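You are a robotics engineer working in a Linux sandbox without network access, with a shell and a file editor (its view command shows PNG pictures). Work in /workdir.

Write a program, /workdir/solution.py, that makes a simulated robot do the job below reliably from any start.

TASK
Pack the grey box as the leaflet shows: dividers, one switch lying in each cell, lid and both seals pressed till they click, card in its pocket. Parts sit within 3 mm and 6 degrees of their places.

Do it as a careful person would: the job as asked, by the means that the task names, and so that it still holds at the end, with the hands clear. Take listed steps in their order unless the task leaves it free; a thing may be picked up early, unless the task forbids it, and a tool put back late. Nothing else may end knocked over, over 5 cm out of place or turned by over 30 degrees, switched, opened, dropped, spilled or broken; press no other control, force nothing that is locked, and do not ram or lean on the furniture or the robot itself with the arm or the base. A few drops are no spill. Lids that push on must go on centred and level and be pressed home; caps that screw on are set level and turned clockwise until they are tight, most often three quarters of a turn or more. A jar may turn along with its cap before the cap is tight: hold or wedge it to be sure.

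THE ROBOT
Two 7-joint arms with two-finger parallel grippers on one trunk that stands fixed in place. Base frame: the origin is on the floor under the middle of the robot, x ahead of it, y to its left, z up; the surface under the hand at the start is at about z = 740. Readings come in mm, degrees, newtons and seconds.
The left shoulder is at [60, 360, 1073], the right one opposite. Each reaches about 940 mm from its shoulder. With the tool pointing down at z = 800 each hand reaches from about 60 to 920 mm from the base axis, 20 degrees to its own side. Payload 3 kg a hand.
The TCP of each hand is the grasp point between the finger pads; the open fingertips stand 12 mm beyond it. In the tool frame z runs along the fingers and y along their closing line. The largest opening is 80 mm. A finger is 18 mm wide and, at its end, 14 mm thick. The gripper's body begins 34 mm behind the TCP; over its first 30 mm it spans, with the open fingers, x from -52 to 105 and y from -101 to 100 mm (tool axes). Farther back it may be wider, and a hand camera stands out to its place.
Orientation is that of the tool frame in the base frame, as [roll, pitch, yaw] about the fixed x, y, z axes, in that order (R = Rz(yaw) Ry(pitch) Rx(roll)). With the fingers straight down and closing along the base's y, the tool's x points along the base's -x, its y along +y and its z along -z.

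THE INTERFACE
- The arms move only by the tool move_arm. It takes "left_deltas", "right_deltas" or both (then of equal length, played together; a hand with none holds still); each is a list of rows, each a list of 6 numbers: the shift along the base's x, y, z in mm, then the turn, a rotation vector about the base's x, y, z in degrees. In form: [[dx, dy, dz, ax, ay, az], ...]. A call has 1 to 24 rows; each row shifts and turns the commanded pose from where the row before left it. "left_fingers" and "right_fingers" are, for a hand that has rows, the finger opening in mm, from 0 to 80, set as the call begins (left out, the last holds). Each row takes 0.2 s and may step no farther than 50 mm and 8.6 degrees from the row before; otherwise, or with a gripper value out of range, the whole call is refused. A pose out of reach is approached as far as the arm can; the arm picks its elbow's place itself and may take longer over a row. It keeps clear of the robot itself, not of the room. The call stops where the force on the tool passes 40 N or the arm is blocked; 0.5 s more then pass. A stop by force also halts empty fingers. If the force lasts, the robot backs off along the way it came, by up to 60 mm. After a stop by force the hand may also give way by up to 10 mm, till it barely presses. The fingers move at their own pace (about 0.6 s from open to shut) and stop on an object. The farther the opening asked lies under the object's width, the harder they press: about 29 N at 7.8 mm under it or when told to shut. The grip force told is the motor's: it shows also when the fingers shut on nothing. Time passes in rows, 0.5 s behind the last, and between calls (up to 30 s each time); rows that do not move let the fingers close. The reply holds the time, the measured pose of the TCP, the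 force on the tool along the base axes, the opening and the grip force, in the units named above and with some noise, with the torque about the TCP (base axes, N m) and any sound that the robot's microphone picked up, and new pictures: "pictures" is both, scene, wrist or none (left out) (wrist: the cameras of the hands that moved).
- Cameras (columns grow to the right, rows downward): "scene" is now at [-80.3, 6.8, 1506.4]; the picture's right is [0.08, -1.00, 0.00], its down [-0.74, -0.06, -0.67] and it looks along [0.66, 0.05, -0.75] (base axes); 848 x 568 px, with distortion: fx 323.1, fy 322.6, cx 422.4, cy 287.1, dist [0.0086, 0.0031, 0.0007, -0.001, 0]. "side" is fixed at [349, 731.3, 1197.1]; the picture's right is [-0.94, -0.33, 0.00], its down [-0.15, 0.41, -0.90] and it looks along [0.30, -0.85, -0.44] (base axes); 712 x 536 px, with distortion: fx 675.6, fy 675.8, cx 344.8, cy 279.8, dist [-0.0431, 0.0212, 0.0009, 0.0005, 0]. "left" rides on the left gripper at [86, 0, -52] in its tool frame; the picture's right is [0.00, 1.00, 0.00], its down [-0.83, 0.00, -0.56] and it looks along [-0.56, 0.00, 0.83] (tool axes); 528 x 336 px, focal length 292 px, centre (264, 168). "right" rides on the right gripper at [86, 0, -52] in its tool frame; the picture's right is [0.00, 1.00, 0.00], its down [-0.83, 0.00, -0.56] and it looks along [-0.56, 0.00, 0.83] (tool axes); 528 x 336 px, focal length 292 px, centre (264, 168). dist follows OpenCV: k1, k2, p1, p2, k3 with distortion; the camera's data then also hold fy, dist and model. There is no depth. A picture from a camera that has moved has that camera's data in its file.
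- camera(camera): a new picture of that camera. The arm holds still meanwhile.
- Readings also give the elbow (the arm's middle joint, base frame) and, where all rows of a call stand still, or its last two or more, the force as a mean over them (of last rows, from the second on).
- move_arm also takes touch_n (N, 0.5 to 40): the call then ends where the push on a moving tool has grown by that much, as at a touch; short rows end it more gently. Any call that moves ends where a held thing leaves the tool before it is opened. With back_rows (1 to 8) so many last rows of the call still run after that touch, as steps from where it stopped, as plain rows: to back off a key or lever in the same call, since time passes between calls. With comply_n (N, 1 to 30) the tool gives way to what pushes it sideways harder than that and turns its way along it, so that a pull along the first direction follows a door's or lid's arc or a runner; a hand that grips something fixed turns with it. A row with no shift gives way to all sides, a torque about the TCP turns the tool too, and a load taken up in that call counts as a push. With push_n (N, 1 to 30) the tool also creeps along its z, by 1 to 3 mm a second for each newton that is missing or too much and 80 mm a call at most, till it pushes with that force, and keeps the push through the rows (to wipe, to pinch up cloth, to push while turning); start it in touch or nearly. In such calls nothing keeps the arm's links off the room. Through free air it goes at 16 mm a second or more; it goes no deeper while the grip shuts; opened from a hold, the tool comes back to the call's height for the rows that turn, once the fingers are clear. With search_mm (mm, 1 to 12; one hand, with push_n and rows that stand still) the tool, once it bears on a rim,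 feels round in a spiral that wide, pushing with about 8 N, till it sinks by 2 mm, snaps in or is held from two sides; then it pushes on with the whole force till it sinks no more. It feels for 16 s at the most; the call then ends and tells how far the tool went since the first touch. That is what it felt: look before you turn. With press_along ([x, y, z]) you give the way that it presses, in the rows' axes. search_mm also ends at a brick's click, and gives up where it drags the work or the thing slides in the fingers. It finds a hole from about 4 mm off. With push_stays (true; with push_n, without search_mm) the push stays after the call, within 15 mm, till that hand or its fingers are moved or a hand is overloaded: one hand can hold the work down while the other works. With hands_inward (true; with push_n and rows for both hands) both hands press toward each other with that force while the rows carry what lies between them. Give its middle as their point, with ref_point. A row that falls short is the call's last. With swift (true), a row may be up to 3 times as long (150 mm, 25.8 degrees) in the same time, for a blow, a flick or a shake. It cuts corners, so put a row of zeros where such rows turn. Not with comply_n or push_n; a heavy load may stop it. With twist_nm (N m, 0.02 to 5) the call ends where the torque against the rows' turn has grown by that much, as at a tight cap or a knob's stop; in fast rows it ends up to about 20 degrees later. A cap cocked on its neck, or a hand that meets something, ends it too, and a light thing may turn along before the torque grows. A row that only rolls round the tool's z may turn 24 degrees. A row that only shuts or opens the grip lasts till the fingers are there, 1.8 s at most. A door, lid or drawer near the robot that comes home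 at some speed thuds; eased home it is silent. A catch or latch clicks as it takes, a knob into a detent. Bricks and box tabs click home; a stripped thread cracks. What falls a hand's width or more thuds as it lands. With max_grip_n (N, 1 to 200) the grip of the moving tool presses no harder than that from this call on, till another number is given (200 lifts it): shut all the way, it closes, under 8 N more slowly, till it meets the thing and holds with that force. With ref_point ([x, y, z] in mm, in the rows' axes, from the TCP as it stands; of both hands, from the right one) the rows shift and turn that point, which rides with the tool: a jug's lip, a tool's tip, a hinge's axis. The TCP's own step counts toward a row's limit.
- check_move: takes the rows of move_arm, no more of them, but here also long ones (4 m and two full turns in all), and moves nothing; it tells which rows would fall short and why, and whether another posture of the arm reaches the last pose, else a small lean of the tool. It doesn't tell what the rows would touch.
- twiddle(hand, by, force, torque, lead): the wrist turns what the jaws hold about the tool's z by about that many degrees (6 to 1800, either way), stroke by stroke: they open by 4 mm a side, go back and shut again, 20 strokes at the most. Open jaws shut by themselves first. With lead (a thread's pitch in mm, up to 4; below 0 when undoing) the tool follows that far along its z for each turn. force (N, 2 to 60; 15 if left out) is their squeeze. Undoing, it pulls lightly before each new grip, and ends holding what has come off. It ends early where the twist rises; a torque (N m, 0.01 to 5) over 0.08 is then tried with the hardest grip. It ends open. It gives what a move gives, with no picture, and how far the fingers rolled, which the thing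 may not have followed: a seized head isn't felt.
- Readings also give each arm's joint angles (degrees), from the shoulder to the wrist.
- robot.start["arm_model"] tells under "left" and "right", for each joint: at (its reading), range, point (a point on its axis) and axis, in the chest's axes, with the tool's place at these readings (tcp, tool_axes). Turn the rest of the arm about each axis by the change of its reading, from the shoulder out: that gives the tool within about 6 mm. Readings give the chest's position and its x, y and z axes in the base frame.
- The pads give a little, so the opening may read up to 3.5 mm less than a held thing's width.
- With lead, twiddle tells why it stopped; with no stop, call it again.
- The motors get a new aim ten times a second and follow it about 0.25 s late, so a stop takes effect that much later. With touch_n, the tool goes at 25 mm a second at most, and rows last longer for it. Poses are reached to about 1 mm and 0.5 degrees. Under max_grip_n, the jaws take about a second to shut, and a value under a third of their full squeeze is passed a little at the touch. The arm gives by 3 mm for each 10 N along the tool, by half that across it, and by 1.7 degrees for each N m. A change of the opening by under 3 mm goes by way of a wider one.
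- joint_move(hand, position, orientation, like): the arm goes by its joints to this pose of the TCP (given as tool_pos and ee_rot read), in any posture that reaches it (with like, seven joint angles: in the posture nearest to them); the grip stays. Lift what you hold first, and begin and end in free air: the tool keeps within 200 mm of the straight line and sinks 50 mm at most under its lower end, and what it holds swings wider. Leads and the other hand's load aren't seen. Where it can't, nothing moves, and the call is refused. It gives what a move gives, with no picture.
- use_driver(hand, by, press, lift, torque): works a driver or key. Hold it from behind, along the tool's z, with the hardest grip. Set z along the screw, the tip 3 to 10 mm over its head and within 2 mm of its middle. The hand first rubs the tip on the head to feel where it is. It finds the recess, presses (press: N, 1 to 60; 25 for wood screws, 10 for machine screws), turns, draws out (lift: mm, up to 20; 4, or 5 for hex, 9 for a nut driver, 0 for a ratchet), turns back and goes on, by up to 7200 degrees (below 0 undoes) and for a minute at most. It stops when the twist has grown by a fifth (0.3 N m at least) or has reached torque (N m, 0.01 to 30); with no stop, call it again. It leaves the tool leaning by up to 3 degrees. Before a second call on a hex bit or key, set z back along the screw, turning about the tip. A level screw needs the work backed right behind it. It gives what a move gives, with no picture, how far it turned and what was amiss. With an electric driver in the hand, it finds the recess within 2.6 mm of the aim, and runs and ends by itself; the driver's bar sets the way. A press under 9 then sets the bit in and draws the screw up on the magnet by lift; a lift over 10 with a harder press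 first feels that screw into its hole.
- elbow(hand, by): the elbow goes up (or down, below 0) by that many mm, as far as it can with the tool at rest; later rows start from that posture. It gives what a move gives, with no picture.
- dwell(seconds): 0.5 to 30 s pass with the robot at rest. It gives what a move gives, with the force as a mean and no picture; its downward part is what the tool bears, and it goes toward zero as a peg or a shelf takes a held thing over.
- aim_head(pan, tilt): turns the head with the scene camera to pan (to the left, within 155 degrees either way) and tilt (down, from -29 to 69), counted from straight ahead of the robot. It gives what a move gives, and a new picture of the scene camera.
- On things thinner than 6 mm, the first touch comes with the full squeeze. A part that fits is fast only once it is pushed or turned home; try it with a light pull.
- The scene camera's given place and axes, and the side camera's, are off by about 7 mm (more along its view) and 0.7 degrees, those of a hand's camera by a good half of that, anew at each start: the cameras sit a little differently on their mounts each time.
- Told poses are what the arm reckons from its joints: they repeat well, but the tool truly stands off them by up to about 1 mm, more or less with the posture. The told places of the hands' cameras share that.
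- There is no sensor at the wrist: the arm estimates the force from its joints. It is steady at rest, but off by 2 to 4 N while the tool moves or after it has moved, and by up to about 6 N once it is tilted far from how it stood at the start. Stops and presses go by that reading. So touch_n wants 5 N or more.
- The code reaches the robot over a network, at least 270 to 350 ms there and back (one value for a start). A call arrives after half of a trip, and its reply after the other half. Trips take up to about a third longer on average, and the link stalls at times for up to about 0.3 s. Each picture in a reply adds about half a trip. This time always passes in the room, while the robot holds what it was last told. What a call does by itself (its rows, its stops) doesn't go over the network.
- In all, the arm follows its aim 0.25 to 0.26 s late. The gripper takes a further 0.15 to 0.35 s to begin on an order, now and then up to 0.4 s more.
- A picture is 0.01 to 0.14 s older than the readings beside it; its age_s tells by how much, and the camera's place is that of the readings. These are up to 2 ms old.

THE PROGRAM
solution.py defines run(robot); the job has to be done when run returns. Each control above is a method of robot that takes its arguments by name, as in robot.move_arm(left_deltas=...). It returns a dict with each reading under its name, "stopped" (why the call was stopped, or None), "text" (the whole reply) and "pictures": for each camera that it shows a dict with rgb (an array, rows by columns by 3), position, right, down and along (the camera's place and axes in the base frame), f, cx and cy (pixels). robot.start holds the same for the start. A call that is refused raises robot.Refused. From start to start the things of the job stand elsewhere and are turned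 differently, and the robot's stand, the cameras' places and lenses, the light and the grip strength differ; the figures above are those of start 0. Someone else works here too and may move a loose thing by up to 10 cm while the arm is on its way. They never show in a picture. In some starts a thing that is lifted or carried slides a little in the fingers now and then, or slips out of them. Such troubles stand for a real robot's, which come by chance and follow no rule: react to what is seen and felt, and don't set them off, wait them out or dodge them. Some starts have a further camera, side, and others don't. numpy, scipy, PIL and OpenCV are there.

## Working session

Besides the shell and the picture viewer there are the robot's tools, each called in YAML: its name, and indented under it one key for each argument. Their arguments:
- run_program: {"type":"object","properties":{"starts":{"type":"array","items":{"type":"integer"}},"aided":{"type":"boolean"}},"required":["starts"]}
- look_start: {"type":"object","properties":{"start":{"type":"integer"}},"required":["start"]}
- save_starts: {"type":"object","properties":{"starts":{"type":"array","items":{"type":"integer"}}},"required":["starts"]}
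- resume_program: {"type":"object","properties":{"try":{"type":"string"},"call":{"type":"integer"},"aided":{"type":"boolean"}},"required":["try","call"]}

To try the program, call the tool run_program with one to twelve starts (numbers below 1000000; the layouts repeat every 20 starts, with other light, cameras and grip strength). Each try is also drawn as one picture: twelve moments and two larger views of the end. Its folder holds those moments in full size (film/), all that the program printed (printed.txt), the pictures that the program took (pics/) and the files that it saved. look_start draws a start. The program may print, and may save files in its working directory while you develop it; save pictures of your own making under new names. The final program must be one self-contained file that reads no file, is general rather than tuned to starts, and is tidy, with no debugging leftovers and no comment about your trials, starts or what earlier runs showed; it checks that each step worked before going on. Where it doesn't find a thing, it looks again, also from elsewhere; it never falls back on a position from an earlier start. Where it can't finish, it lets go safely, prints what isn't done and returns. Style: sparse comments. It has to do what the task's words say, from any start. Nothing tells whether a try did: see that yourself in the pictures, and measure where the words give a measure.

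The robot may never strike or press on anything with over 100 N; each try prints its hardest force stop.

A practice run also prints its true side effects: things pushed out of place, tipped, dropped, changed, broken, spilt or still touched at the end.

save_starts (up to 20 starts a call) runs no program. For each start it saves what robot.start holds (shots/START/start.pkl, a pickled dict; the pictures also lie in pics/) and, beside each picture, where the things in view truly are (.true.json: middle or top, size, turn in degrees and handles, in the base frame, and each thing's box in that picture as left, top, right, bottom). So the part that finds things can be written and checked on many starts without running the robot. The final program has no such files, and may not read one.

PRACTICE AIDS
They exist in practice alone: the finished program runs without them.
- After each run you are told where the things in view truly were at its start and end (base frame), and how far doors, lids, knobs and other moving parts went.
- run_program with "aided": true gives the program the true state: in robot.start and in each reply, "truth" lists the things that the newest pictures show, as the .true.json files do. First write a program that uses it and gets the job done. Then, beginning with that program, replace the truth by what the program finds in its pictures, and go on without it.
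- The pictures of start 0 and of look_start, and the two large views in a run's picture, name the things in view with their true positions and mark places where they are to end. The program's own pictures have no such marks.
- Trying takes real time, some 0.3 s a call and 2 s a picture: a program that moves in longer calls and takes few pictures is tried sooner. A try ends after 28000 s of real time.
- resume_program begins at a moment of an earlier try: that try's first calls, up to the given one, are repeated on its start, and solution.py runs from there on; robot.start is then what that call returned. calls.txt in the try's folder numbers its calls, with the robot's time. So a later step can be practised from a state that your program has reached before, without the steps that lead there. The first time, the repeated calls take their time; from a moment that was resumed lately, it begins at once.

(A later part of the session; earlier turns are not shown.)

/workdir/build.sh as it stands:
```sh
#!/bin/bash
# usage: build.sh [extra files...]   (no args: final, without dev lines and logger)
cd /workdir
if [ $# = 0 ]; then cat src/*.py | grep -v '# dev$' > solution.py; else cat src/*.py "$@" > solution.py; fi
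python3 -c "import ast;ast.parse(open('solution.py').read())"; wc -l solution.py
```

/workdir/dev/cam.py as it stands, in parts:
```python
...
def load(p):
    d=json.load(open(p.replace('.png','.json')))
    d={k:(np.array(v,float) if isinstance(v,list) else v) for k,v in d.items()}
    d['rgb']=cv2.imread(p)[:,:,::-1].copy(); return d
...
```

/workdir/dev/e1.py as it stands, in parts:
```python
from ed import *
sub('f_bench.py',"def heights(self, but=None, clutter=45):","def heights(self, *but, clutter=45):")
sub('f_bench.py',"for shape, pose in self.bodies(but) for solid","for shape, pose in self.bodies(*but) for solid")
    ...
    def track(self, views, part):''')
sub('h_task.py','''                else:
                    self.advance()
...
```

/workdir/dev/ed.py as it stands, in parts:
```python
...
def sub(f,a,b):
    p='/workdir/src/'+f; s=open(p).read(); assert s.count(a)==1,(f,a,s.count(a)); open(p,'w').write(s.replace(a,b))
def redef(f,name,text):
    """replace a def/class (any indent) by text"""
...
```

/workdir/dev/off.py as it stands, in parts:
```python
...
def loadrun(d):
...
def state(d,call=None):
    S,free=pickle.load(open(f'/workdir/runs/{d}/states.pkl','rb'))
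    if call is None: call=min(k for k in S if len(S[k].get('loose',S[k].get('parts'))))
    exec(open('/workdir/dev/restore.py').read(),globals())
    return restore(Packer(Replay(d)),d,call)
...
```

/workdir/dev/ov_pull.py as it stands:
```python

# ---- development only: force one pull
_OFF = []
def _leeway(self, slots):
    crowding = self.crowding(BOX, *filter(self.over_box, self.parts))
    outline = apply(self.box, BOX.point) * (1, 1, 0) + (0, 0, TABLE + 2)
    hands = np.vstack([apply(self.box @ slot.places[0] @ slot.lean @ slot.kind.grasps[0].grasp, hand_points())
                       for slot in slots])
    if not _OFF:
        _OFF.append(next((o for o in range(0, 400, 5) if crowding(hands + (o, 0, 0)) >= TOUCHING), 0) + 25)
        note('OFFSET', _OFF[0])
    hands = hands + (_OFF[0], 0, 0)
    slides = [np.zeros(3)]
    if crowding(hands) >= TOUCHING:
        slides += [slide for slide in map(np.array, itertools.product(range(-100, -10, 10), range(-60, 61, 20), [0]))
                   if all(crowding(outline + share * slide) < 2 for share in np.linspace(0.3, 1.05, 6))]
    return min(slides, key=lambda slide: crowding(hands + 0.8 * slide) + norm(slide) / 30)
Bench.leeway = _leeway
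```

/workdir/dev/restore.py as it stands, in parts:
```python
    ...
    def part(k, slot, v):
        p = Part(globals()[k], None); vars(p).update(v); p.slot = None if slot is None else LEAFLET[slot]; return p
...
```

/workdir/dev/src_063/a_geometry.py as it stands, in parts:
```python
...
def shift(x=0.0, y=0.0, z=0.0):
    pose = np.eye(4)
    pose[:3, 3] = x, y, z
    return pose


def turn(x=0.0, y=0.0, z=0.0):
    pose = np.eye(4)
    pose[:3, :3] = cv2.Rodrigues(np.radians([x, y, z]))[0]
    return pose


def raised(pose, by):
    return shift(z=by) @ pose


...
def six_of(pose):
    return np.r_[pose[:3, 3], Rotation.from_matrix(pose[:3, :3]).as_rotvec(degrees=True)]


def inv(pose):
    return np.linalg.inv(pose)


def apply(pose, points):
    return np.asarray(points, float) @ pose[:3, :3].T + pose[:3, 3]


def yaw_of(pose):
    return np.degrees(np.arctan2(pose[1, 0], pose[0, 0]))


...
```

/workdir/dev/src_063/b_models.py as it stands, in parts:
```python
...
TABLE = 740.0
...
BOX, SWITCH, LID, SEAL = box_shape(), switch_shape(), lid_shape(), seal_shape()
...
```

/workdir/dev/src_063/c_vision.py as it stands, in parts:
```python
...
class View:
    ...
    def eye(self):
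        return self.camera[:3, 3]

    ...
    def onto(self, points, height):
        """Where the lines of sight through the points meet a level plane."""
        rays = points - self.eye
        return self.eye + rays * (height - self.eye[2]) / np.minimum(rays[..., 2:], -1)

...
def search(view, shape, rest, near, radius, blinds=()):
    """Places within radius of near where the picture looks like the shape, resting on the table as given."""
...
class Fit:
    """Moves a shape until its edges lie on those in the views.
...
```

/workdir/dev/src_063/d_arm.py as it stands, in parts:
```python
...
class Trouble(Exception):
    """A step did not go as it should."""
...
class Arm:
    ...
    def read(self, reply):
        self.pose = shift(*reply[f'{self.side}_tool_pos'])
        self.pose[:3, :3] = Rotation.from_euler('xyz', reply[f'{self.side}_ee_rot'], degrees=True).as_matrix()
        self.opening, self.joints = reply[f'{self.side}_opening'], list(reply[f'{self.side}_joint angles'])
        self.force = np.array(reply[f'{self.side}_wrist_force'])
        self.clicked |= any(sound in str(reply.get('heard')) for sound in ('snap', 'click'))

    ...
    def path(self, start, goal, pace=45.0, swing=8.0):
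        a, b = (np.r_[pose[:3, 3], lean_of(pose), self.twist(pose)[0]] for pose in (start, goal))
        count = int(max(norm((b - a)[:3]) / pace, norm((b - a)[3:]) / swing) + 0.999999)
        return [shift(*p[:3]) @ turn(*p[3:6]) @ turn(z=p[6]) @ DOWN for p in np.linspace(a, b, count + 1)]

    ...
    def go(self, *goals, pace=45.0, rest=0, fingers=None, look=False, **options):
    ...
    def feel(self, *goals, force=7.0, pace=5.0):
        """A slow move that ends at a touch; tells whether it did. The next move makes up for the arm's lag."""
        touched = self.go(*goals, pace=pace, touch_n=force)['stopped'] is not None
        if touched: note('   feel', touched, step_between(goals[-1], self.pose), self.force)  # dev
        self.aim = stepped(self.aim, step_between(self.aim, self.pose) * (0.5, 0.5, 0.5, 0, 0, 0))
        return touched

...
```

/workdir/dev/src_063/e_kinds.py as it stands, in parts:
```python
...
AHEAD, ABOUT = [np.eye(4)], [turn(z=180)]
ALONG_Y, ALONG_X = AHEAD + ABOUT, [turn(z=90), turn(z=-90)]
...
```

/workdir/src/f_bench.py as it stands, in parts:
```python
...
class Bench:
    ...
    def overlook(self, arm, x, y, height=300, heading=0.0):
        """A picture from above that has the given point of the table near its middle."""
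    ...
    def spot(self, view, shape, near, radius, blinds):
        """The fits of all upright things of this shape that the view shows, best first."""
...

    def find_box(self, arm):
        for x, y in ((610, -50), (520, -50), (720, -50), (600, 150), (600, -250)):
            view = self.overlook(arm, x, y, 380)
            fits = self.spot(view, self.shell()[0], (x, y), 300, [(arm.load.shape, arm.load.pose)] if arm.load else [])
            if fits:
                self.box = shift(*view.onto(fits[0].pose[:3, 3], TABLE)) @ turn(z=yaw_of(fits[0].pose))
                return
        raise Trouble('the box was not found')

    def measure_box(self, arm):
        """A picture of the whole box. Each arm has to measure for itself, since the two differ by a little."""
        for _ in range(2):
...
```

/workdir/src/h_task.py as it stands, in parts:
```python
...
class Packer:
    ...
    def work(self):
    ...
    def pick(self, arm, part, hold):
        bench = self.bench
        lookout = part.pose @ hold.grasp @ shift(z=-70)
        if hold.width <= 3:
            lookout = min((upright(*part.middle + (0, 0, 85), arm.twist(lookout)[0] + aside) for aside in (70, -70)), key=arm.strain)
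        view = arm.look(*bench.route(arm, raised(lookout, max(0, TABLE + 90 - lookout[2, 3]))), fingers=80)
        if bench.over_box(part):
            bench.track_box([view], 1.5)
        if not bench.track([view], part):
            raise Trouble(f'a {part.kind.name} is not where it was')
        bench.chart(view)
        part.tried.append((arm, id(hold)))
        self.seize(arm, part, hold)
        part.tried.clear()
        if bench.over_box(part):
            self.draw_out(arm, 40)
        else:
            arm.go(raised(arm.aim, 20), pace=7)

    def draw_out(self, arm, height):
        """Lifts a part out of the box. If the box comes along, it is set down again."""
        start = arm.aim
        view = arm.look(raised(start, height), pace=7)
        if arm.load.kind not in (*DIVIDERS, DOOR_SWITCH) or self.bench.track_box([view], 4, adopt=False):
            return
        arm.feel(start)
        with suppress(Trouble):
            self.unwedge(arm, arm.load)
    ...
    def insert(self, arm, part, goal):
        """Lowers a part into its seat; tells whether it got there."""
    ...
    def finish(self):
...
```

View /workdir/pics/a.png

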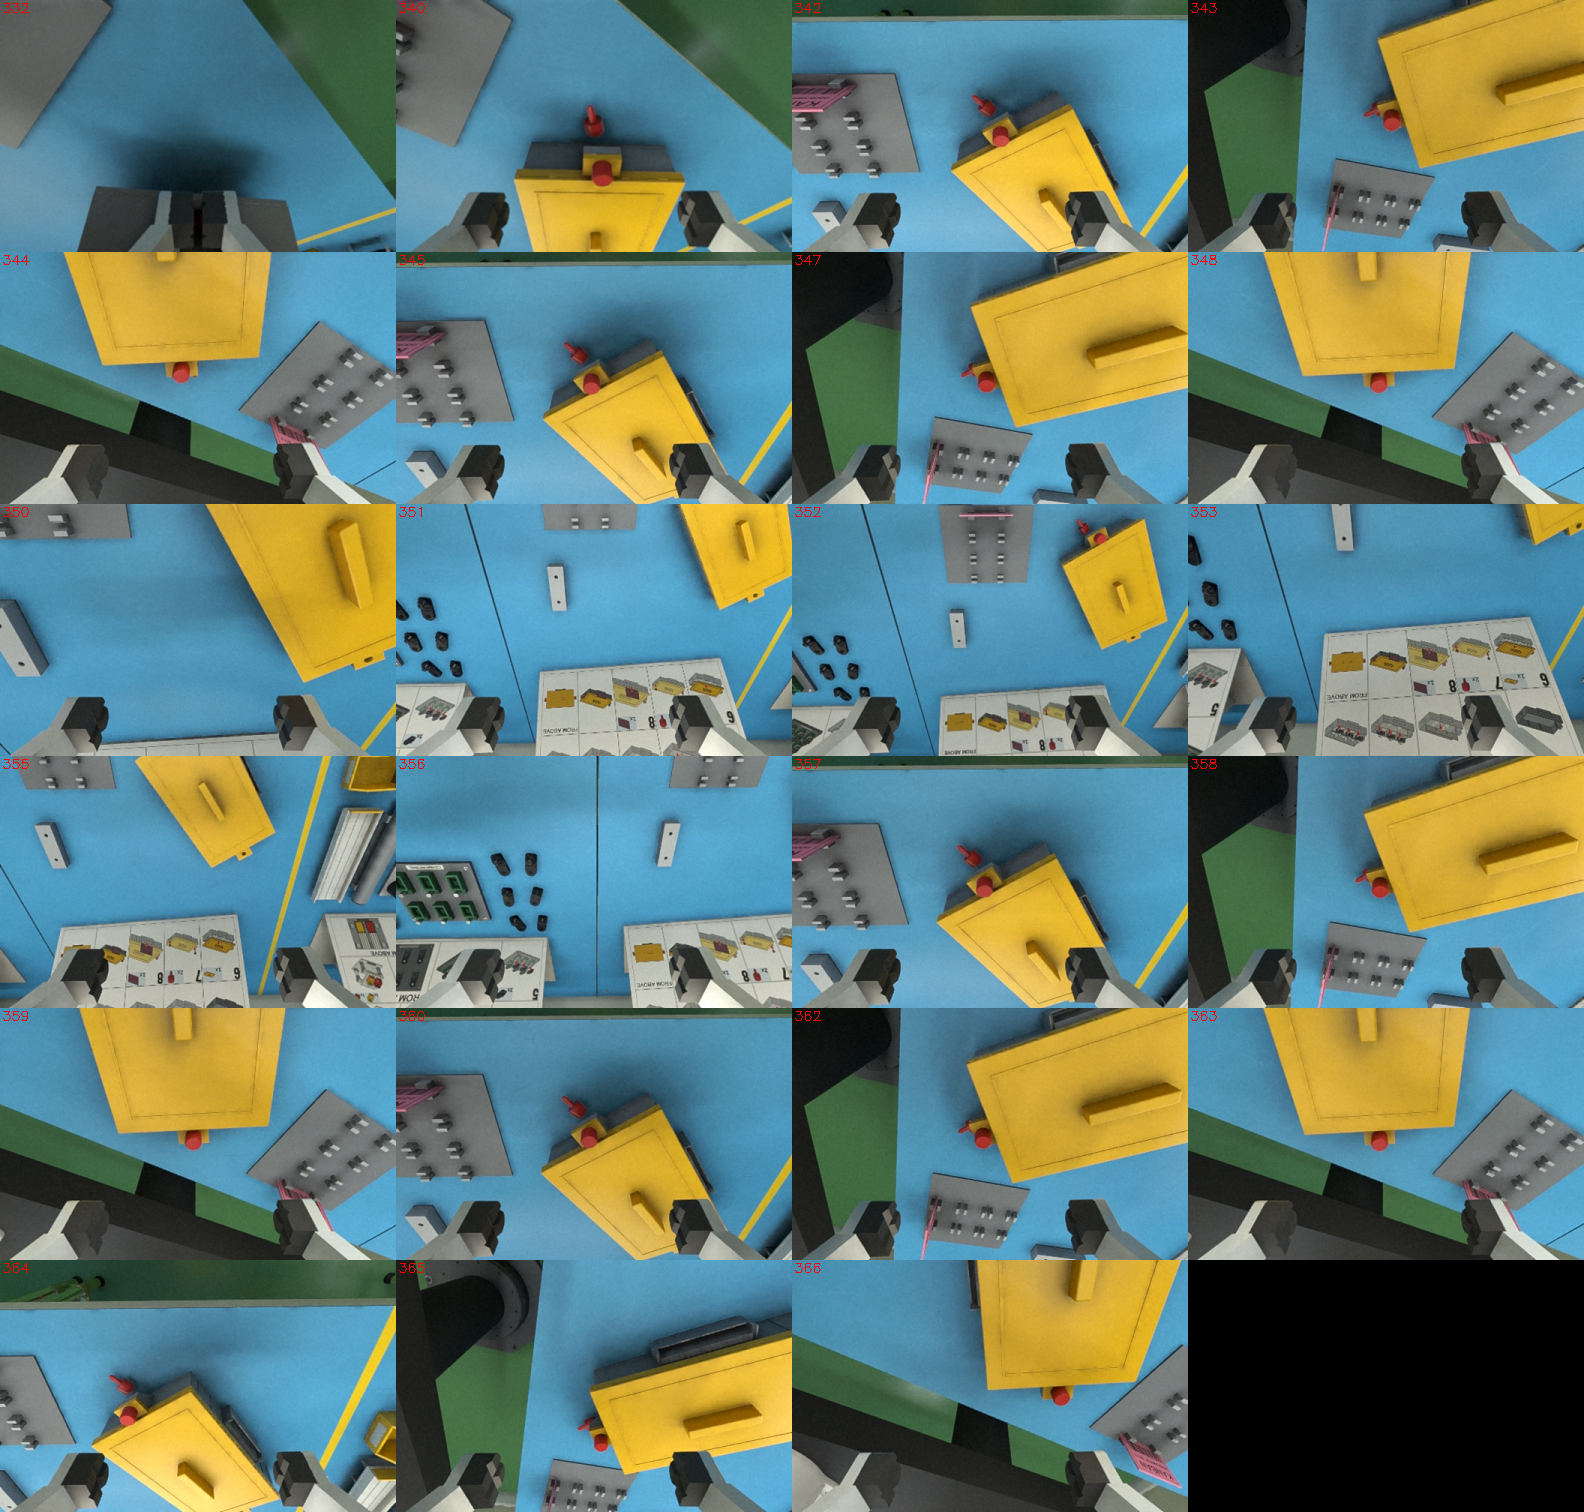

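```bash
cd /workdir && cat dev/off.py; sed -n '/^def search/,/^def locate/p' src/c_vision.py
```

```text
import sys,glob,pickle,json,time; sys.path.insert(0,'/workdir/dev')
for f in sorted(glob.glob('/workdir/src/*.py')): exec(compile(open(f).read(),f,'exec'))
from mont import mont
np.set_printoptions(precision=2,suppress=True,linewidth=200)
def truth(s): return json.load(open(f'/workdir/shots/{s%20}/pics/000_scene.true.json'))['things']
def tpose(s,name):
    return [shift(*t['centre'][:2],t['foot_top_z'][0])@turn(z=t['yaw'])@shift(0,6*('grey' in name)) for t in truth(s) if name in t['name']]
class R: pass
def loadrun(d):
    LOG,FITS=pickle.load(open(f'/workdir/runs/{d}/log.pkl','rb'))
    r=R(); r.start=LOG[0][2]; arms={s:Arm(r,s) for s in('left','right')}; views={}
    class Lazy(dict):
        def __missing__(self,i):
            o=LOG[i][2]; s=[k for k in o['pictures'] if k in arms][0]; p=o['pictures'][s]; arms[s].read(o)
            rgb=cv2.imdecode(p['rgb'],1); v=View(arms[s],{**p,'rgb':rgb}); v.rgb=rgb; v.call=i; self[i]=v; return v
    idx=[i for i,(n,k,o) in enumerate(LOG) if i and o['pictures']]
    return LOG,FITS,arms,Lazy(),idx
def draw(v,objs,k=1,crop=None,txt=''):
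    im=cv2.resize(v.rgb[:,:,::-1],None,fx=k,fy=k,interpolation=cv2.INTER_CUBIC)
    for sh,T in objs:
        idx=sh.edges_from(apply(inv(T),v.eye));P=apply(T,sh.point[idx])
        for u in (v.project(P)+.5)*k-.5:
            if abs(u).max()<5000: cv2.circle(im,(int(round(u[0]*4)),int(round(u[1]*4))),2,(0,255,0),-1,cv2.LINE_AA,2)
    if crop: im=im[crop[1]*k:crop[3]*k,crop[0]*k:crop[2]*k].copy()
    cv2.putText(im,f'{v.call} {txt}',(3,12),0,0.45,(255,0,255),1)
    return im
def note(*a,fit=None): print(*[f'{x:.2f}' if isinstance(x,float) else x for x in a])
class End(BaseException): pass
class Replay:
    class Refused(Exception): pass
    def __init__(s,d,upto=10**9):
        s.LOG=pickle.load(open(f'/workdir/runs/{d}/log.pkl','rb'))[0]; s.i=0; s.upto=min(upto,len(s.LOG)-1); s.start=s.dec(0); global RP; RP=s; s.views={}
    def dec(s,i):
        o=dict(s.LOG[i][2]); o['pictures']={k:{**p,'rgb':cv2.imdecode(p['rgb'],1)} for k,p in o['pictures'].items()}; return o
    def __getattr__(s,name):
        def call(**kw):
            if s.i<s.upto and name=='check_move' and s.LOG[s.i+1][0]!=name: return {}
            s.i+=1
            while s.i<=s.upto and s.LOG[s.i][0]=='check_move'!=name: s.i+=1
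            if s.i>s.upto or s.LOG[s.i][0]!=name: raise End()
            return s.dec(s.i)
        return call
RP=None
_vinit=View.__init__
def _vi(self,arm,picture):
    _vinit(self,arm,picture); self.rgb=picture['rgb']
    if RP: self.call=RP.i; RP.views[RP.i]=self
View.__init__=_vi
def replay(d,upto=10**9,quiet=True):
    global note
    n=note
    if quiet: note=lambda *a,**k:None
    r=Replay(d,upto); P=Packer(r)
    try: P.work()
    except End: pass
    except Exception as e: print('replay ended',repr(e))
    note=n
    return P,r.views
def state(d,call=None):
    S,free=pickle.load(open(f'/workdir/runs/{d}/states.pkl','rb'))
    if call is None: call=min(k for k in S if len(S[k].get('loose',S[k].get('parts'))))
    exec(open('/workdir/dev/restore.py').read(),globals())
    return restore(Packer(Replay(d)),d,call)
def hmap(b):
    h=b.heights(); return cv2.applyColorMap(np.uint8(np.clip(h.T[::-1,::-1]*3.,0,255)),cv2.COLORMAP_JET)
class Loose(Replay):
    """only pictures are replayed in order"""
    def __getattr__(s,name):
        def call(**kw):
            if name=='check_move': return {}
            if kw.get('pictures'):
                s.i+=1
                while not s.LOG[s.i][2]['pictures']: s.i+=1
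            return {**s.dec(s.i),'stopped':None}
        return call
def search(view, shape, rest, near, radius, blinds=()):
    """Places within radius of near where the picture looks like the shape, resting on the table as given."""
    def turned(place, step):
        spin = [0] if shape is SEAL and abs(rest[2, 2]) > 0.99 else np.arange(0, 360, step)
        centred = shift(*-apply(rest, shape.middle)[:2]) @ rest
        return [shift(place[0], place[1], view.arm.table) @ turn(z=yaw) @ centred for yaw in spin]

    found = []
    for _, rough in matches(view, shape, turned(near, 15), radius, blinds):
        found += matches(view, shape, turned(apply(rough, shape.middle), 5), shape.radius / 3, blinds)[:1]
    return sorted(found, key=lambda entry: -entry[0])


class Outline:
    """The samples on a shape's edges that show in a view."""

    def __init__(self, view, shape, pose, blinds):
        index = shape.edges_from(apply(inv(pose), view.eye))
        index = index[view.shows(apply(pose, shape.point[index]))]
        for blind, place in blinds:
            local = inv(place)
            index = index[blind.hides(apply(local @ pose, shape.point[index]), apply(local, view.eye), 0.8) <= 0]
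        self.view, self.points = view, shape.point[index]
        self.image = view.unprinted if shape is CARD else view.colours
        self.pixels = view.project(apply(pose, self.points))
        along = view.project(apply(pose, self.points + 0.1 * shape.tangent[index])) - self.pixels
        self.along = along / np.maximum(norm(along), 1e-9)[:, None]
        self.across = self.along[:, ::-1] * (1, -1)

    def drift(self, in_camera):
        """How far the edges would move, in pixels, were the shape at this pose in the camera's frame."""
        return np.sum((self.view.lens(apply(in_camera, self.points)) - self.pixels) * self.across, 1)

    def colours(self, steps):
        lines = self.pixels[:, None] + self.across[:, None] * steps[:, None]
        return sum(sample(self.image, np.clip(lines + self.along[:, None] * k, 2, self.view.size - 3),
                          how=cv2.INTER_CUBIC) for k in (-1, 0, 1)) / 3


class Fit:
    """Moves a shape until its edges lie on those in the views.

    spread is how far the pose may be off, as shifts and turns in the axes of frame.
    support is the share of the shape's visible edges that the pictures bear out.
    """

    def __init__(self, views, shape, pose, spread, blinds=(), frame=None, on_fingers=False):
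        self.shape = shape
        self.sights = [(view, blinds if on_fingers else [view.fingers, *blinds]) for view in views]
        frame = shift(*apply(pose, shape.middle)) if frame is None else frame
        self.moved = lambda x: frame @ nudge(x) @ inv(frame) @ pose
        self.spread, self.x = np.array(spread, float), np.zeros(6)
        self.pose, self.support = pose, 0.0
        dice = np.random.default_rng(0)
        for scale in (1, 0.25, 0, 0, 0):
            if not self.trace():
                return
            self.x += self.leap(dice, scale) if scale else self.polish()
            self.pose = self.moved(self.x)
        if self.trace():
            self.snap()
            self.support = float(np.mean(self.weight * ramp(abs(self.offset), 1.6, 0.8)))

    @property
    def evidence(self):
        return self.count * (self.support - 0.35)

    def trace(self):
        outlines = [Outline(view, self.shape, self.pose, blinds) for view, blinds in self.sights]
        self.outlines = [outline for outline in outlines if len(outline.points)]
        self.count = sum(len(outline.points) for outline in outlines)
        if self.count < 12:
            return False
        poses = [self.moved(self.x + step) for step in np.eye(6) * 0.01]
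        self.rates = np.hstack([[o.drift(inv(o.view.camera) @ pose) for pose in poses] for o in self.outlines]).T / 0.01
        return True

    def profiles(self, reach):
        """The contrast across each edge in half-pixel steps, and the same with only its peaks left."""
        steps = np.arange(-2 * reach - 1, 2 * reach + 2) / 2
        colours = np.vstack([outline.colours(steps) for outline in self.outlines])
        contrast = norm(colours[:, 2:] - colours[:, :-2])
        peaks = (contrast >= np.roll(contrast, 1, 1)) & (contrast > np.roll(contrast, -1, 1))
        peaks[:, [0, -1]] = False
        return steps[1:-1], contrast, contrast * peaks

    def leap(self, dice, scale):
        """The best of many random steps, narrowed down in rounds."""
        reach = int(np.clip(1.5 * scale * np.max(abs(self.rates) @ self.spread), 4, 60))
        peaks = ramp(self.profiles(reach)[2], 3, 14)
        ranges = 3 * np.linalg.svd(self.rates * self.spread, compute_uv=False) / np.sqrt(self.count)
        best = np.zeros((12, 6))
        for width in scale * np.array([1, 0.4, 0.15]):
            tries = np.vstack([best, np.repeat(best, 120, 0) + dice.uniform(-1.5, 1.5, (1440, 6)) * self.spread * width])
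            blur = max(1.2, 1.3 * np.max((np.cumprod(ranges * width) / 1000) ** (1 / np.arange(1, 7))))
            strength = np.minimum(gaussian_filter1d(peaks, blur, axis=1) * blur * 2.5, 1)
            columns = np.clip(np.int32(2 * (tries @ self.rates.T + reach) + 0.5), 0, 4 * reach)
            score = strength[np.arange(self.count), columns].mean(1)
            best = tries[np.argsort(0.004 * norm((self.x + tries) / self.spread) ** 2 - score)[:12]]
        return best[0]

    def snap(self):
        steps, contrast, peaks = self.profiles(3)
        best = np.clip(np.argmax(np.minimum(peaks, 14) * np.exp(-steps ** 2 / 4), 1), 1, len(steps) - 2)
        before, at, after = (contrast[np.arange(self.count), best + k] for k in (-1, 0, 1))
        self.offset = steps[best] + np.clip((before - after) / np.minimum(before - 2 * at + after, -1e-6), -1, 1) / 4
        self.weight = ramp(peaks[np.arange(self.count), best], 2.5, 7)

    def polish(self):
        self.snap()
        step = np.zeros(6)
        for _ in range(4):
            trust = self.weight / (1 + ((self.offset - self.rates @ step) / 0.5) ** 2) * min(2, 150 / self.count)
            weighted = self.rates.T * trust
            step = np.linalg.solve(weighted @ self.rates + np.diag(self.spread ** -2),
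                                   weighted @ self.offset - self.x / self.spread ** 2)
        return step

    def misses(self, mount, pose):
        """How far the matched edges would be off, in pixels, with this camera mount and this pose."""
        drift = np.concatenate([o.drift(inv(o.view.tool @ mount) @ pose) for o in self.outlines])
        return self.weight * (drift - self.offset)


def calibrate(arm, views, fits):
    """Finds how the camera sits on the hand from views of the box and the fingers. Gives the box's pose.

    Only the fingers tell how the camera is turned about the tool's axis.
    """
    start = shift(*fits[0].pose[:2, 3], TABLE) @ turn(z=yaw_of(fits[0].pose))

    def misses(x, marks):
        mount, box = MOUNT @ nudge(x[:6]), start @ shift(*x[6:9]) @ turn(z=x[9])
        pixels = np.concatenate([fit.misses(mount, box) for fit in fits]
                                + [m.misses(mount, view.tool) for m, view in zip(marks, views) if m.support > 0.6])
        freedom = 1 if any(m.support > 0.6 for m in marks) else 0.05
        spread = (3, 3, 6, 0.3, 0.3, 0.3, 50, 50, freedom, 50, 0.25 * freedom)
        return np.r_[np.sign(pixels) * np.sqrt(np.log1p(pixels ** 2)), np.r_[x, MOUNT[2, :3] @ x[3:6]] / spread]

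    x = least_squares(misses, np.zeros(10), args=([],)).x
    arm.mount = MOUNT @ nudge(x[:6])
    marks = [Fit([v], finger_marks(v.opening), v.tool, (0.7, 0.7, 3, 0.1, 0.1, 0.3), on_fingers=True) for v in views]
    note('marks', [(round(m.support, 2), m.x[:3]) for m in marks])  # dev
    x = least_squares(misses, x, args=(marks,)).x
    arm.mount, arm.table = MOUNT @ nudge(x[:6]), TABLE + x[8]
    return start @ shift(*x[6:9]) @ turn(z=x[9])


def right_way_up(views, pose):
    """The card's pose with the barcode, which looks the same all along its height, near the foot."""
    def roughness(way):
        pixels = [view.project(apply(way, band)) for view in views]
        return sum(sample(view.colours, seen)[..., 0].std(1).mean() for view, seen in zip(views, pixels))

    band = np.array([[(x, 0, z) for z in np.arange(9, 18)] for x in np.arange(-26, 27)])
    return min(pose, pose @ shift(z=50) @ turn(y=180), key=roughness)


class Clues:
    """What a view shows beyond the things that are known."""

    def __init__(self, view, bodies, clutter):
        self.view, self.bodies = view, bodies
        rays = np.dstack([*np.meshgrid(*map(np.arange, view.size)), np.full(view.size[::-1], view.focal)]) - (*view.centre, 0)
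        ground = view.onto(apply(view.camera, rays), TABLE)
        self.clutter, self.cover = clutter(ground), np.zeros(view.size[::-1], np.float32)
        known_edges = np.zeros((8, *view.size[::-1]), np.uint8)
        for shape, pose in [view.fingers, *bodies]:
            mask = view.covered([(shape, pose)])
            behind = shape.hides(apply(inv(pose), ground[mask]), apply(inv(pose), view.eye), 0.5)
            self.cover[mask] = np.maximum(self.cover[mask], behind * (view.eye[2] - TABLE))
            outline = Outline(view, shape, pose, [body for body in bodies if body[1] is not pose])
            known_edges[(self.slant(outline.along), *np.int32(outline.pixels + 0.5).T[::-1])] = 1
        image = cv2.GaussianBlur(np.dstack([20 * np.sqrt(view.colours[..., 0] + 5), view.colours[..., 1:]]), (0, 0), 0.6)
        dx, dy = (cv2.Sobel(image, -1, *order) for order in ((1, 0), (0, 1)))
        edges = cv2.Canny(np.int16(dx), np.int16(dy), 14, 28, L2gradient=True) > 0
        slants = np.arctan2(-2 * np.sum(dx * dy, 2), np.sum(dy * dy - dx * dx, 2)) * 4 / np.pi
        fresh = [edges & (abs(wrap(slants - k, 8)) < 0.9) & (cv2.dilate(known_edges[k], np.ones((4, 4))) == 0) for k in range(8)]
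        self.gaps = np.array([cv2.distanceTransform(np.uint8(~mask), cv2.DIST_L2, 3) for mask in fresh])

    @staticmethod
    def slant(along):
        return np.int32(np.arctan2(along[..., 1], along[..., 0]) * 8 / np.pi + 8.5) % 8

    def votes(self, paints, voxels):
        """For each paint and voxel, how much the view speaks for (up to 1) or against (down to -2) a thing there."""
        view = self.view
        alike = view.covered([(shape, pose) for shape, pose in self.bodies if shape.solids[0].paint in paints])
        on_box = view.covered([(shape, pose) for shape, pose in self.bodies if shape is BOX], 3)
        shade = view.colours[..., 0] / np.median(np.r_[view.colours[on_box, 0], 1])
        unlike_box = {'black': np.interp(shade, (0.3, 0.6, 1, 1.6), (1, 0.1, -0.3, -1)),
                      'white': np.interp(shade, (0.5, 0.8, 1.3, 1.9), (-1, -0.2, 0, 1))}
        pixels = view.project(voxels).reshape(len(voxels), -1, 2)
        shown = voxels[..., 2] > TABLE - 2 + sample(self.cover, pixels, 1000, cv2.INTER_NEAREST).reshape(voxels.shape[:3])
        shaded = 0.9 * view.paints['grey'] * (paints[-1] in ('white', 'pale'))
        total = np.minimum(shaded + sum(view.paints[paint] for paint in paints), 1)
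        maps = [np.min([3 * (0.4 * view.paints[paint] + 0.6 * total) - 2, ~self.clutter * (1 - 0.7 * alike),
                        np.where(on_box, unlike_box.get(paint, 1), 1)], 0) for paint in paints]
        return np.array([sample(np.float32(image), pixels).reshape(shown.shape) * shown for image in maps]) - 0.1 * ~shown

    def edge_score(self, shape, turns, middles, reach):
        """For each pose, how well the shape's edges lie within reach, in pixels, of unexplained ones."""
        view, (ways, shown) = self.view, shape.aspects
        index = shown[np.argmax(np.einsum('nij,ni->nj', turns, view.eye - middles) @ ways.T, 1)]
        axes = np.float32(turns.swapaxes(1, 2) @ view.camera[:3, :3])
        points = np.float32(shape.point - shape.middle)[index] @ axes + np.float32(apply(inv(view.camera), middles))[:, None]
        tangents = np.float32(shape.tangent)[index] @ axes
        column, row = np.moveaxis(np.int32(view.lens(points) + 0.5).clip(0, view.size - 1), -1, 0)
        gaps = self.gaps[self.slant(tangents * points[..., 2:] - points * tangents[..., 2:]), row, column]
        hidden = points @ view.camera[2, :3] + view.eye[2] < TABLE - 3 + self.cover[row, column]
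        return np.where(hidden, 0.35, ramp(gaps, reach, 0.5)).mean(1)


def evolve(score, turns, middles, spread, dice, wanted):
    """Improves many poses by random steps that shrink. Gives the best that differ, each with its score."""
    scores = score(turns, middles, 0.3)
    for count, scale in zip(np.int32(wanted * np.geomspace(40, 3, 20)), np.geomspace(0.3, 0.03, 20)):
        order = np.argsort(-scores)
        niches = np.c_[1.5 * turns.reshape(-1, 9), middles / spread[0]][order].round()
        best = order[np.sort(np.unique(niches, axis=0, return_index=True)[1])[:count]]
        steps = (dice.normal(size=(len(best), 30, 6)) * spread * scale * np.linspace(0, 1, 30)[:, None]).reshape(-1, 6)
        turns = Rotation.from_rotvec(steps[:, 3:]).as_matrix() @ turns[best.repeat(30)]
        middles = middles[best.repeat(30)] + steps[:, :3]
        scores = score(turns, middles, scale)
        best = scores.reshape(-1, 30).argmax(1) + 30 * np.arange(len(best))
        turns, middles, scores = turns[best], middles[best], scores[best]
    found = []
    for k in np.argsort(-scores):
        pose = shift(*middles[k])
        pose[:3, :3] = turns[k]
        if all(norm(step_between(pose, other)) > 15 for _, other in found):
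            found.append((scores[k], pose))
    return found[:wanted]


def locate(views, shape, near, radius, bodies, clutter):
```

```bash
cd /workdir && sed -n '/^def matches/,/^def search/p' src/c_vision.py; cat dev/restore.py; cat > dev/t1.py <<'EOF'
exec(open('/workdir/dev/off.py').read())
d='069_start131'
P=state(d,305); b=P.bench
LOG,FITS,arms,V,idx=loadrun(d)
for a,s in zip(P.arms,('left','right')): arms[s].mount,arms[s].table=a.mount,a.table
shell=b.shell()[0]
for i,near in zip((306,307,308,309,310),((610, -50), (520, -50), (720, -50), (600, 150), (600, -250))):
    v=V[i]
    for rad in (300,450):
        print(i,rad,[(round(s,2),six_of(p)[[0,1,5]]) for s,p in search(v,shell,np.eye(4),near,rad,[])[:3]], [(round(f.support,2),f.count,six_of(f.pose)[[0,1,5]]) for f in b.spot(v,shell,near,rad,[])])
EOF
python3 dev/t1.py
```

```text
def matches(view, shape, poses, radius, blinds):
    """Slides the painted outline of a shape over the picture. Gives (score, pose) for the best places."""
    middle = apply(poses[0], shape.middle)
    cell = max(shape.radius / 22, radius / 150)
    outlines = []
    for pose in poses:
        solids = sorted(shape.solids, key=lambda s: -norm(apply(pose, s.corners.mean(0)) - view.eye))
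        outlines.append([(s.paint, (view.onto(apply(pose, s.corners), middle[2]) - middle)[:, :2] / cell) for s in solids])
    half = min(int(max(abs(points).max() for outline in outlines for _, points in outline)), 60) + 5
    span = int(radius / cell) + 1
    ticks = np.arange(-half - span, half + span + 1) * cell
    pixels = view.project(middle + np.dstack([*np.meshgrid(ticks, ticks), np.zeros((len(ticks),) * 2)]))
    hidden = view.covered([view.fingers, *blinds], 3)
    names = sorted({s.paint for s in shape.solids})
    seen = [sample(np.where(hidden, 0.3, view.paints[name]), pixels, 0.3) for name in names]
    scores = []
    for outline in outlines:
        labels = np.zeros((2 * half + 1,) * 2, np.uint8)
        for paint, points in outline:
            fill(labels, points + half, names.index(paint) + 1)
        around = cv2.dilate(labels, np.ones((7, 7))) > 0
        score = 0
        for label, image in enumerate(seen, 1):
            inside, outside = labels == label, around & (labels != label)
            weights = np.float32(inside / max(inside.sum(), 1) - outside / max(outside.sum(), 1))
            score = score + cv2.matchTemplate(image, weights, cv2.TM_CCORR) / len(names)
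        scores.append(score)
    best, which = np.max(scores, 0), np.argmax(scores, 0)
    found = []
    while len(found) < 14 and best.max() > 0.25:
        row, column = np.unravel_index(best.argmax(), best.shape)
        found.append((best.max(), shift((column - span) * cell, (row - span) * cell) @ poses[which[row, column]]))
        cv2.circle(best, (int(column), int(row)), int(shape.radius / cell), 0, -1)
    return found


def search(view, shape, rest, near, radius, blinds=()):


def restore(P, d, call):
    S, free = pickle.load(open(f'/workdir/runs/{d}/states.pkl', 'rb')); s = S[call]; b = P.bench
    if f'\n{call} TROUBLE a part slipped' in open(f'/workdir/runs/{d}/notes.txt').read(): s = {**S[call - 1], 'arms': s['arms']}; slipped = True
    else: slipped = False
    b.box = s['box']; b.rack = s.get('rack')
    b.sights = cv2.imdecode(free, 0) if free.shape != (620, 500) else cv2.resize(np.uint8(free), (1000, 1240), interpolation=cv2.INTER_NEAREST)
    for a, t in zip(P.arms, s['arms']): a.mount, a.table, a.aim = t
    def part(k, slot, v):
        p = Part(globals()[k], None); vars(p).update(v); p.slot = None if slot is None else LEAFLET[slot]; return p
    if 'parts' not in s:
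        s['parts'] = [(k, None, v) for k, v in s['loose']] + [(k, [i for i, l in enumerate(LEAFLET) if norm(l.places[0][:3, 3] - v['place'][:3, 3]) < 1][0], v) for k, v in s['packed']]
        if s['shell'] == 'CLOSED_BOX': s['parts'].append(('BOX_LID', 9, dict(place=LEAFLET[9].places[0], pose=b.box @ LEAFLET[9].places[0])))
    b.parts = [part(*x) for x in s['parts']]
    for a, i in zip(P.arms, s['loads']): a.load = None if i is None else b.parts[i]
    if s.get('part') is not None: P.part, P.slot = b.parts[s['part']], LEAFLET[s['slot']]
    for a in P.arms:
        if slipped and a.load: a.load.pose = a.aim @ inv(a.load.grasp); a.load = None
    b.survey = lambda: None
    return P
def _run(robot): experiment(restore(Packer(robot), *RESUME))
306 300 [(np.float32(0.35), array([ 592.52, -143.52,  -90.  ])), (np.float32(0.34), array([825.54, -44.89,  95.  ])), (np.float32(0.33), array([787.44, 206.64, 115.  ]))] []
306 450 [(np.float32(0.35), array([ 592.52, -143.52,  -90.  ])), (np.float32(0.34), array([825.54, -44.89,  95.  ])), (np.float32(0.33), array([787.44, 206.64, 115.  ]))] []
307 300 [(np.float32(0.4), array([473.4 ,  -7.78,  35.  ])), (np.float32(0.39), array([818.04, -55.5 ,  90.  ])), (np.float32(0.33), array([ 595.89, -131.35,  -75.  ]))] []
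307 450 [(np.float32(0.4), array([473.4 ,  -7.78,  35.  ])), (np.float32(0.39), array([818.04, -55.5 ,  90.  ])), (np.float32(0.33), array([ 595.89, -131.35,  -75.  ]))] []
308 300 [(np.float32(0.36), array([ 599.97, -137.62,   85.  ])), (np.float32(0.26), array([820. , -44.5,  90. ]))] []
308 450 [(np.float32(0.36), array([ 599.97, -137.62,   85.  ])), (np.float32(0.26), array([820. , -44.5,  90. ]))] []
309 300 [(np.float32(0.32), array([ 810.04, -113.66,   85.  ])), (np.float32(0.31), array([486.06, 163.26,  60.  ]))] []
309 450 [(np.float32(0.32), array([ 810.04, -113.66,   85.  ])), (np.float32(0.31), array([486.06, 163.26,  60.  ]))] []
310 300 [(np.float32(0.37), array([ 829.92,  -47.63, -105.  ])), (np.float32(0.32), array([601.25, -94.42,  70.  ])), (np.float32(0.31), array([821.02,  25.06,  90.  ]))] []
310 450 [(np.float32(0.37), array([ 829.92,  -47.63, -105.  ])), (np.float32(0.32), array([601.25, -94.42,  70.  ])), (np.float32(0.29), array([815.54,  30.17,  95.  ]))] []
```

```bash
cd /workdir && python3 - <<'EOF'
import sys; sys.path.insert(0,'dev')
from ed import sub, redef
redef('f_bench.py','spot','''
    def spot(self, view, shape, near, radius, blinds, cover=None):
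        """The fits of all upright things of this shape, best first. If they have a cover, that is what is looked for."""
        found, (top, place) = [], cover or (shape, np.eye(4))
        spread = (shape.radius / 20 + 1,) * 2 + (shape.radius / 25, 0.5, 0.5, 4)
        for score, pose in search(view, top, place, near, radius, blinds):
            if score > 0.35:
                ways = ALONG_Y if shape.solids[0] is BOX.solids[0] else AHEAD
                fit = max((Fit([view], shape, pose @ inv(place) @ way, spread, blinds) for way in ways), key=lambda f: f.evidence)
                found.append((fit.support + score / 2, fit))
        return [fit for merit, fit in sorted(found, key=lambda entry: -entry[0]) if merit > 1.08]
''')
redef('f_bench.py','find_box','''
    def find_box(self, arm):
        lid = next(((LID, part.place) for part in self.parts if part.slot and part.shape is LID), None)
        for x, y in ((610, -50), (520, -50), (720, -50), (600, 150), (600, -250)):
            view = self.overlook(arm, x, y, 380)
            fits = self.spot(view, self.shell()[0], (x, y), 300, [(arm.load.shape, arm.load.pose)] if arm.load else [], lid)
            if fits:
                self.box = shift(*view.onto(fits[0].pose[:3, 3], TABLE)) @ turn(z=yaw_of(fits[0].pose))
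                return
        raise Trouble('the box was not found')
''')
sub('h_task.py','''            self.draw_out(arm, 40)
        else:
            arm.go(raised(arm.aim, 20), pace=7)
''','''            self.draw_out(arm, 40)
        else:
            self.lift_off(arm, part)

    def lift_off(self, arm, part):
        """Lifts a part off the table, after drawing it out from under a lug of the box."""
        x, y, z = apply(inv(self.bench.box) @ part.pose, part.shape.point).T
        under = x[(abs(abs(x) - 110) < 12) & (abs(y) < 16) & (z < 28)]
        if len(under):
            arm.feel(shift(*self.bench.box[:2, 0] * np.sign(under[0]) * (123 - abs(under).min()), 1) @ arm.aim, pace=3)
        arm.go(raised(arm.aim, 20), pace=7)
''')
EOF
cat > dev/t1.py <<'EOF'
exec(open('/workdir/dev/off.py').read())
d='069_start131'
P=state(d,305); b=P.bench
LOG,FITS,arms,V,idx=loadrun(d)
for a,s in zip(P.arms,('left','right')): arms[s].mount,arms[s].table=a.mount,a.table
shell=b.shell()[0]
lid = next(((LID, part.place) for part in b.parts if part.slot and part.shape is LID), None)
for i,near in zip((306,307,308,309,310),((610, -50), (520, -50), (720, -50), (600, 150), (600, -250))):
    v=V[i]
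    for rad in (300,):
        print(i,rad,[(round(float(s),2),six_of(p)[[0,1,5]]) for s,p in search(v,*lid,near,rad,[])[:3]], [(round(f.support,2),f.count,six_of(f.pose)[[0,1,2,5]]) for f in b.spot(v,shell,near,rad,[],lid)])
EOF
python3 dev/t1.py; awk 'length>130' src/*.py | grep -v '# dev' | cut -c1-160
```

```text
306 300 [(0.6, array([ 474.34,  177.91, -150.  ])), (0.29, array([837.91, -44.57, -85.  ]))] [(0.79, 401, array([ 473.07,  177.41,  738.85, -147.34]))]
307 300 [(0.9, array([ 476.59,  177.91, -145.  ])), (0.32, array([851.01, -44.57, -85.  ]))] [(0.93, 727, array([ 472.64,  177.38,  739.52, -147.34]))]
308 300 [] []
309 300 [(0.71, array([ 469.77,  177.13, -150.  ]))] [(0.86, 385, array([ 471.95,  177.  ,  739.67, -147.29]))]
310 300 [] []
            cost = self.effort(arm, raised(pose, 4) @ hold.grasp, 80) + 2 * self.crowding(apply(raised(pose, 2), part.shape.point))
            lookout = min((upright(*part.middle + (0, 0, 85), arm.twist(lookout)[0] + aside) for aside in (70, -70)), key=arm.strain)
```

```bash
cd /workdir && sed -n '272,283p' runs/069_start131/calls.txt | cut -c1-120; ls dev; ls dev/exp* dev/sab* 2>/dev/null
```

```text
272 591.8 s move_arm
273 595.5 s move_arm
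274 599.4 s move_arm
275 603.3 s move_arm
276 625.1 s move_arm
277 628.9 s move_arm
278 632.4 s move_arm
279 635.8 s move_arm
280 659.3 s check_move
281 664.4 s move_arm
282 668.4 s move_arm
283 670.5 s move_arm
aud.py
base0.py
base1.py
c_vision_047.py
cal.py
cam.py
col.py
cover.py
creep.py
crop.py
cs.py
cs2.py
e1.py
ed.py
final_063.py
fitbox.py
fresh.py
geo.py
held.py
k1.py
k2.py
kick.py
l2.py
l3.py
l4.py
l5.py
layouts.py
lidlog.py
loc.py
logger.py
lost.py
m2.py
m3.py
m4.py
mont.py
n.sh
off.py
ov_pull.py
p1.py
poses_DOOR_SWITCH.pkl
q1.py
q2.py
q3.py
q4.py
restore.py
resume.py
rm.py
s.sh
sab.py
score.py
settle.py
sheet.py
show.py
slides.py
slips.py
src_023
src_031
src_039
src_046
src_047
src_054
src_060
src_063
surveys.py
t.py
t1.py
t15.py
t2.py
t3.py
t4.py
tr.py
trk.py
un.py
x1.py
x10.py
x11.py
x12.py
x2.py
x3.py
x4.py
x5.py
x6.py
x7.py
x8.py
x9.py
x_survey.py
zoom.py
dev/sab.py
```

```bash
cd /workdir && cat dev/sab.py dev/p1.py; cat > dev/e2.py <<'EOF'

RESUME = ('069_start131', 279)
def experiment(P):
    P.part = None
    try: P.work()
    except Trouble as t: print('Stopped', t)
    P.finish()
EOF
./build.sh dev/logger.py dev/restore.py dev/e2.py
```

```text
# ---- development only: drops parts to practise the recoveries
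_carry = Packer.carry; _S = {}
def _dropping(self, arm, part, pose):
    if not _S:
        _S['dice'] = np.random.default_rng(int(abs(sum(LOG[0][2]['pictures']['scene']['position'])) * 100) + SEED); _S['left'] = dict(DROPS)
    dice = _S['dice']; name = part.kind.name
    to_box = norm((pose - self.bench.box)[:2, 3]) < 125 and pose[2, 3] < TABLE + 90
    if _S['left'].get(name) and to_box and norm(step_between(arm.aim, pose @ part.grasp)[:3]) > 40 and dice.random() < CHANCE.get(name, 1):
        _S['left'][name] -= 1
        way = self.bench.route(arm, pose @ part.grasp)
        poses = [p for a, b in zip([arm.aim] + way, way) for p in arm.path(a, b, 30)[1:]]
        near = [k for k, p in enumerate(poses) if norm((p - poses[-1])[:2, 3]) < NEAR]
        k = max(1, dice.choice(near)); swing = turn(y=dice.uniform(-20, 20))
        arm.go(*poses[:k], pace=30); arm.go(raised(arm.aim, 4) @ swing)
        note('SABOTAGE', name, six_of(inv(self.bench.box) @ part.pose)[:3])
        arm.load = None
        arm.go(*[raised(p, 4) @ swing for p in poses[k:k + 3]], pace=30, fingers=arm.opening + 8, rest=2)
        arm.load = part
        arm.go(raised(arm.aim, 15)); arm.grip(0)
    return _carry(self, arm, part, pose)
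Packer.carry = _dropping
SEED = 2; NEAR = 70; MAXCALLS = 1300
DROPS = {'switch': 3, 'seal': 1, 'card': 1, 'lid': 1, 'short divider': 1, 'long divider': 1}
CHANCE = {'switch': .4, 'short divider': .3, 'long divider': .35, 'lid': .5, 'seal': .5, 'card': .7}
1977 solution.py
```

resume_program:
  try: "069_start131"
  call: 279
  aided: true

```text
start 131: the program ran to its end; ended at 759 s after 57 calls; force stops 0; side effects: none; picture: runs/070_start131/film.png
truly, at the start (base frame, mm): grey returnable box middle [556.0, 56.0, 760.0], turned -91.0 degrees; short divider middle [419.0, -48.0, 759.0], turned -90.0 degrees; short divider middle [385.0, -48.0, 759.0], turned -90.0 degrees; long divider middle [453.0, -48.0, 759.0], turned -90.0 degrees; finished switch middle [582.0, 306.0, 751.0], turned -14.0 degrees; finished switch middle [730.0, 339.0, 751.0], turned -84.0 degrees; finished switch middle [693.0, 131.0, 751.0], turned 178.0 degrees; finished switch middle [512.0, 236.0, 751.0], turned -4.0 degrees; finished switch middle [661.0, 305.0, 751.0], turned -10.0 degrees; finished switch middle [683.0, 216.0, 751.0], turned -29.0 degrees; pink kanban card middle [350.0, -48.0, 768.0], turned -90.0 degrees; yellow box lid middle [395.0, 215.0, 753.0], turned -93.0 degrees; red push seal middle [522.0, -201.0, 752.0], turned 168.0 degrees; red push seal middle [518.0, -154.0, 752.0], turned -137.0 degrees; white glide track middle [588.0, 423.0, 759.0], turned -90.0 degrees; second cover tip middle [590.0, -364.0, 758.0], slid to 0.0 (shut 0.0, open 4.0)
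truly, at the end (base frame, mm): grey returnable box middle [526.0, 75.0, 760.0], turned -91.0 degrees; short divider middle [532.0, 107.0, 760.0], turned -1.0 degrees; short divider middle [531.0, 43.0, 760.0], turned 179.0 degrees; long divider middle [531.0, 76.0, 760.0], turned -91.0 degrees; finished switch middle [558.0, 10.0, 755.0], turned -91.0 degrees; finished switch middle [503.0, 77.0, 755.0], turned -91.0 degrees; finished switch middle [504.0, 140.0, 755.0], turned -92.0 degrees; finished switch middle [562.0, 139.0, 755.0], turned -90.0 degrees; finished switch middle [559.0, 74.0, 755.0], turned -91.0 degrees; finished switch middle [502.0, 11.0, 755.0], turned -91.0 degrees; pink kanban card middle [467.0, 76.0, 769.0], turned -91.0 degrees; yellow box lid middle [531.0, 75.0, 786.0], turned -91.0 degrees; red push seal middle [529.0, -35.0, 778.0], turned -14.0 degrees; red push seal middle [534.0, 185.0, 778.0], turned 133.0 degrees; long cream post middle [432.0, 510.0, 787.0], turned -90.0 degrees; short blue post middle [432.0, 572.0, 775.0], turned -90.0 degrees
truly, parts that move: second cover tip slides from 0 (shut) to 4 (open) mm: 0 at the start, 0 to 0 on the way, 0 at the end; first cover tip slides from 0 (shut) to 4 (open) mm: 0 at the start, 0 to 0 on the way, 0 at the end

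cpu 12 s, calls 58
```

```bash
cd /workdir && sed -i "s/279/294/" dev/e2.py && ./build.sh dev/logger.py dev/restore.py dev/e2.py
```

```text
1977 solution.py
```

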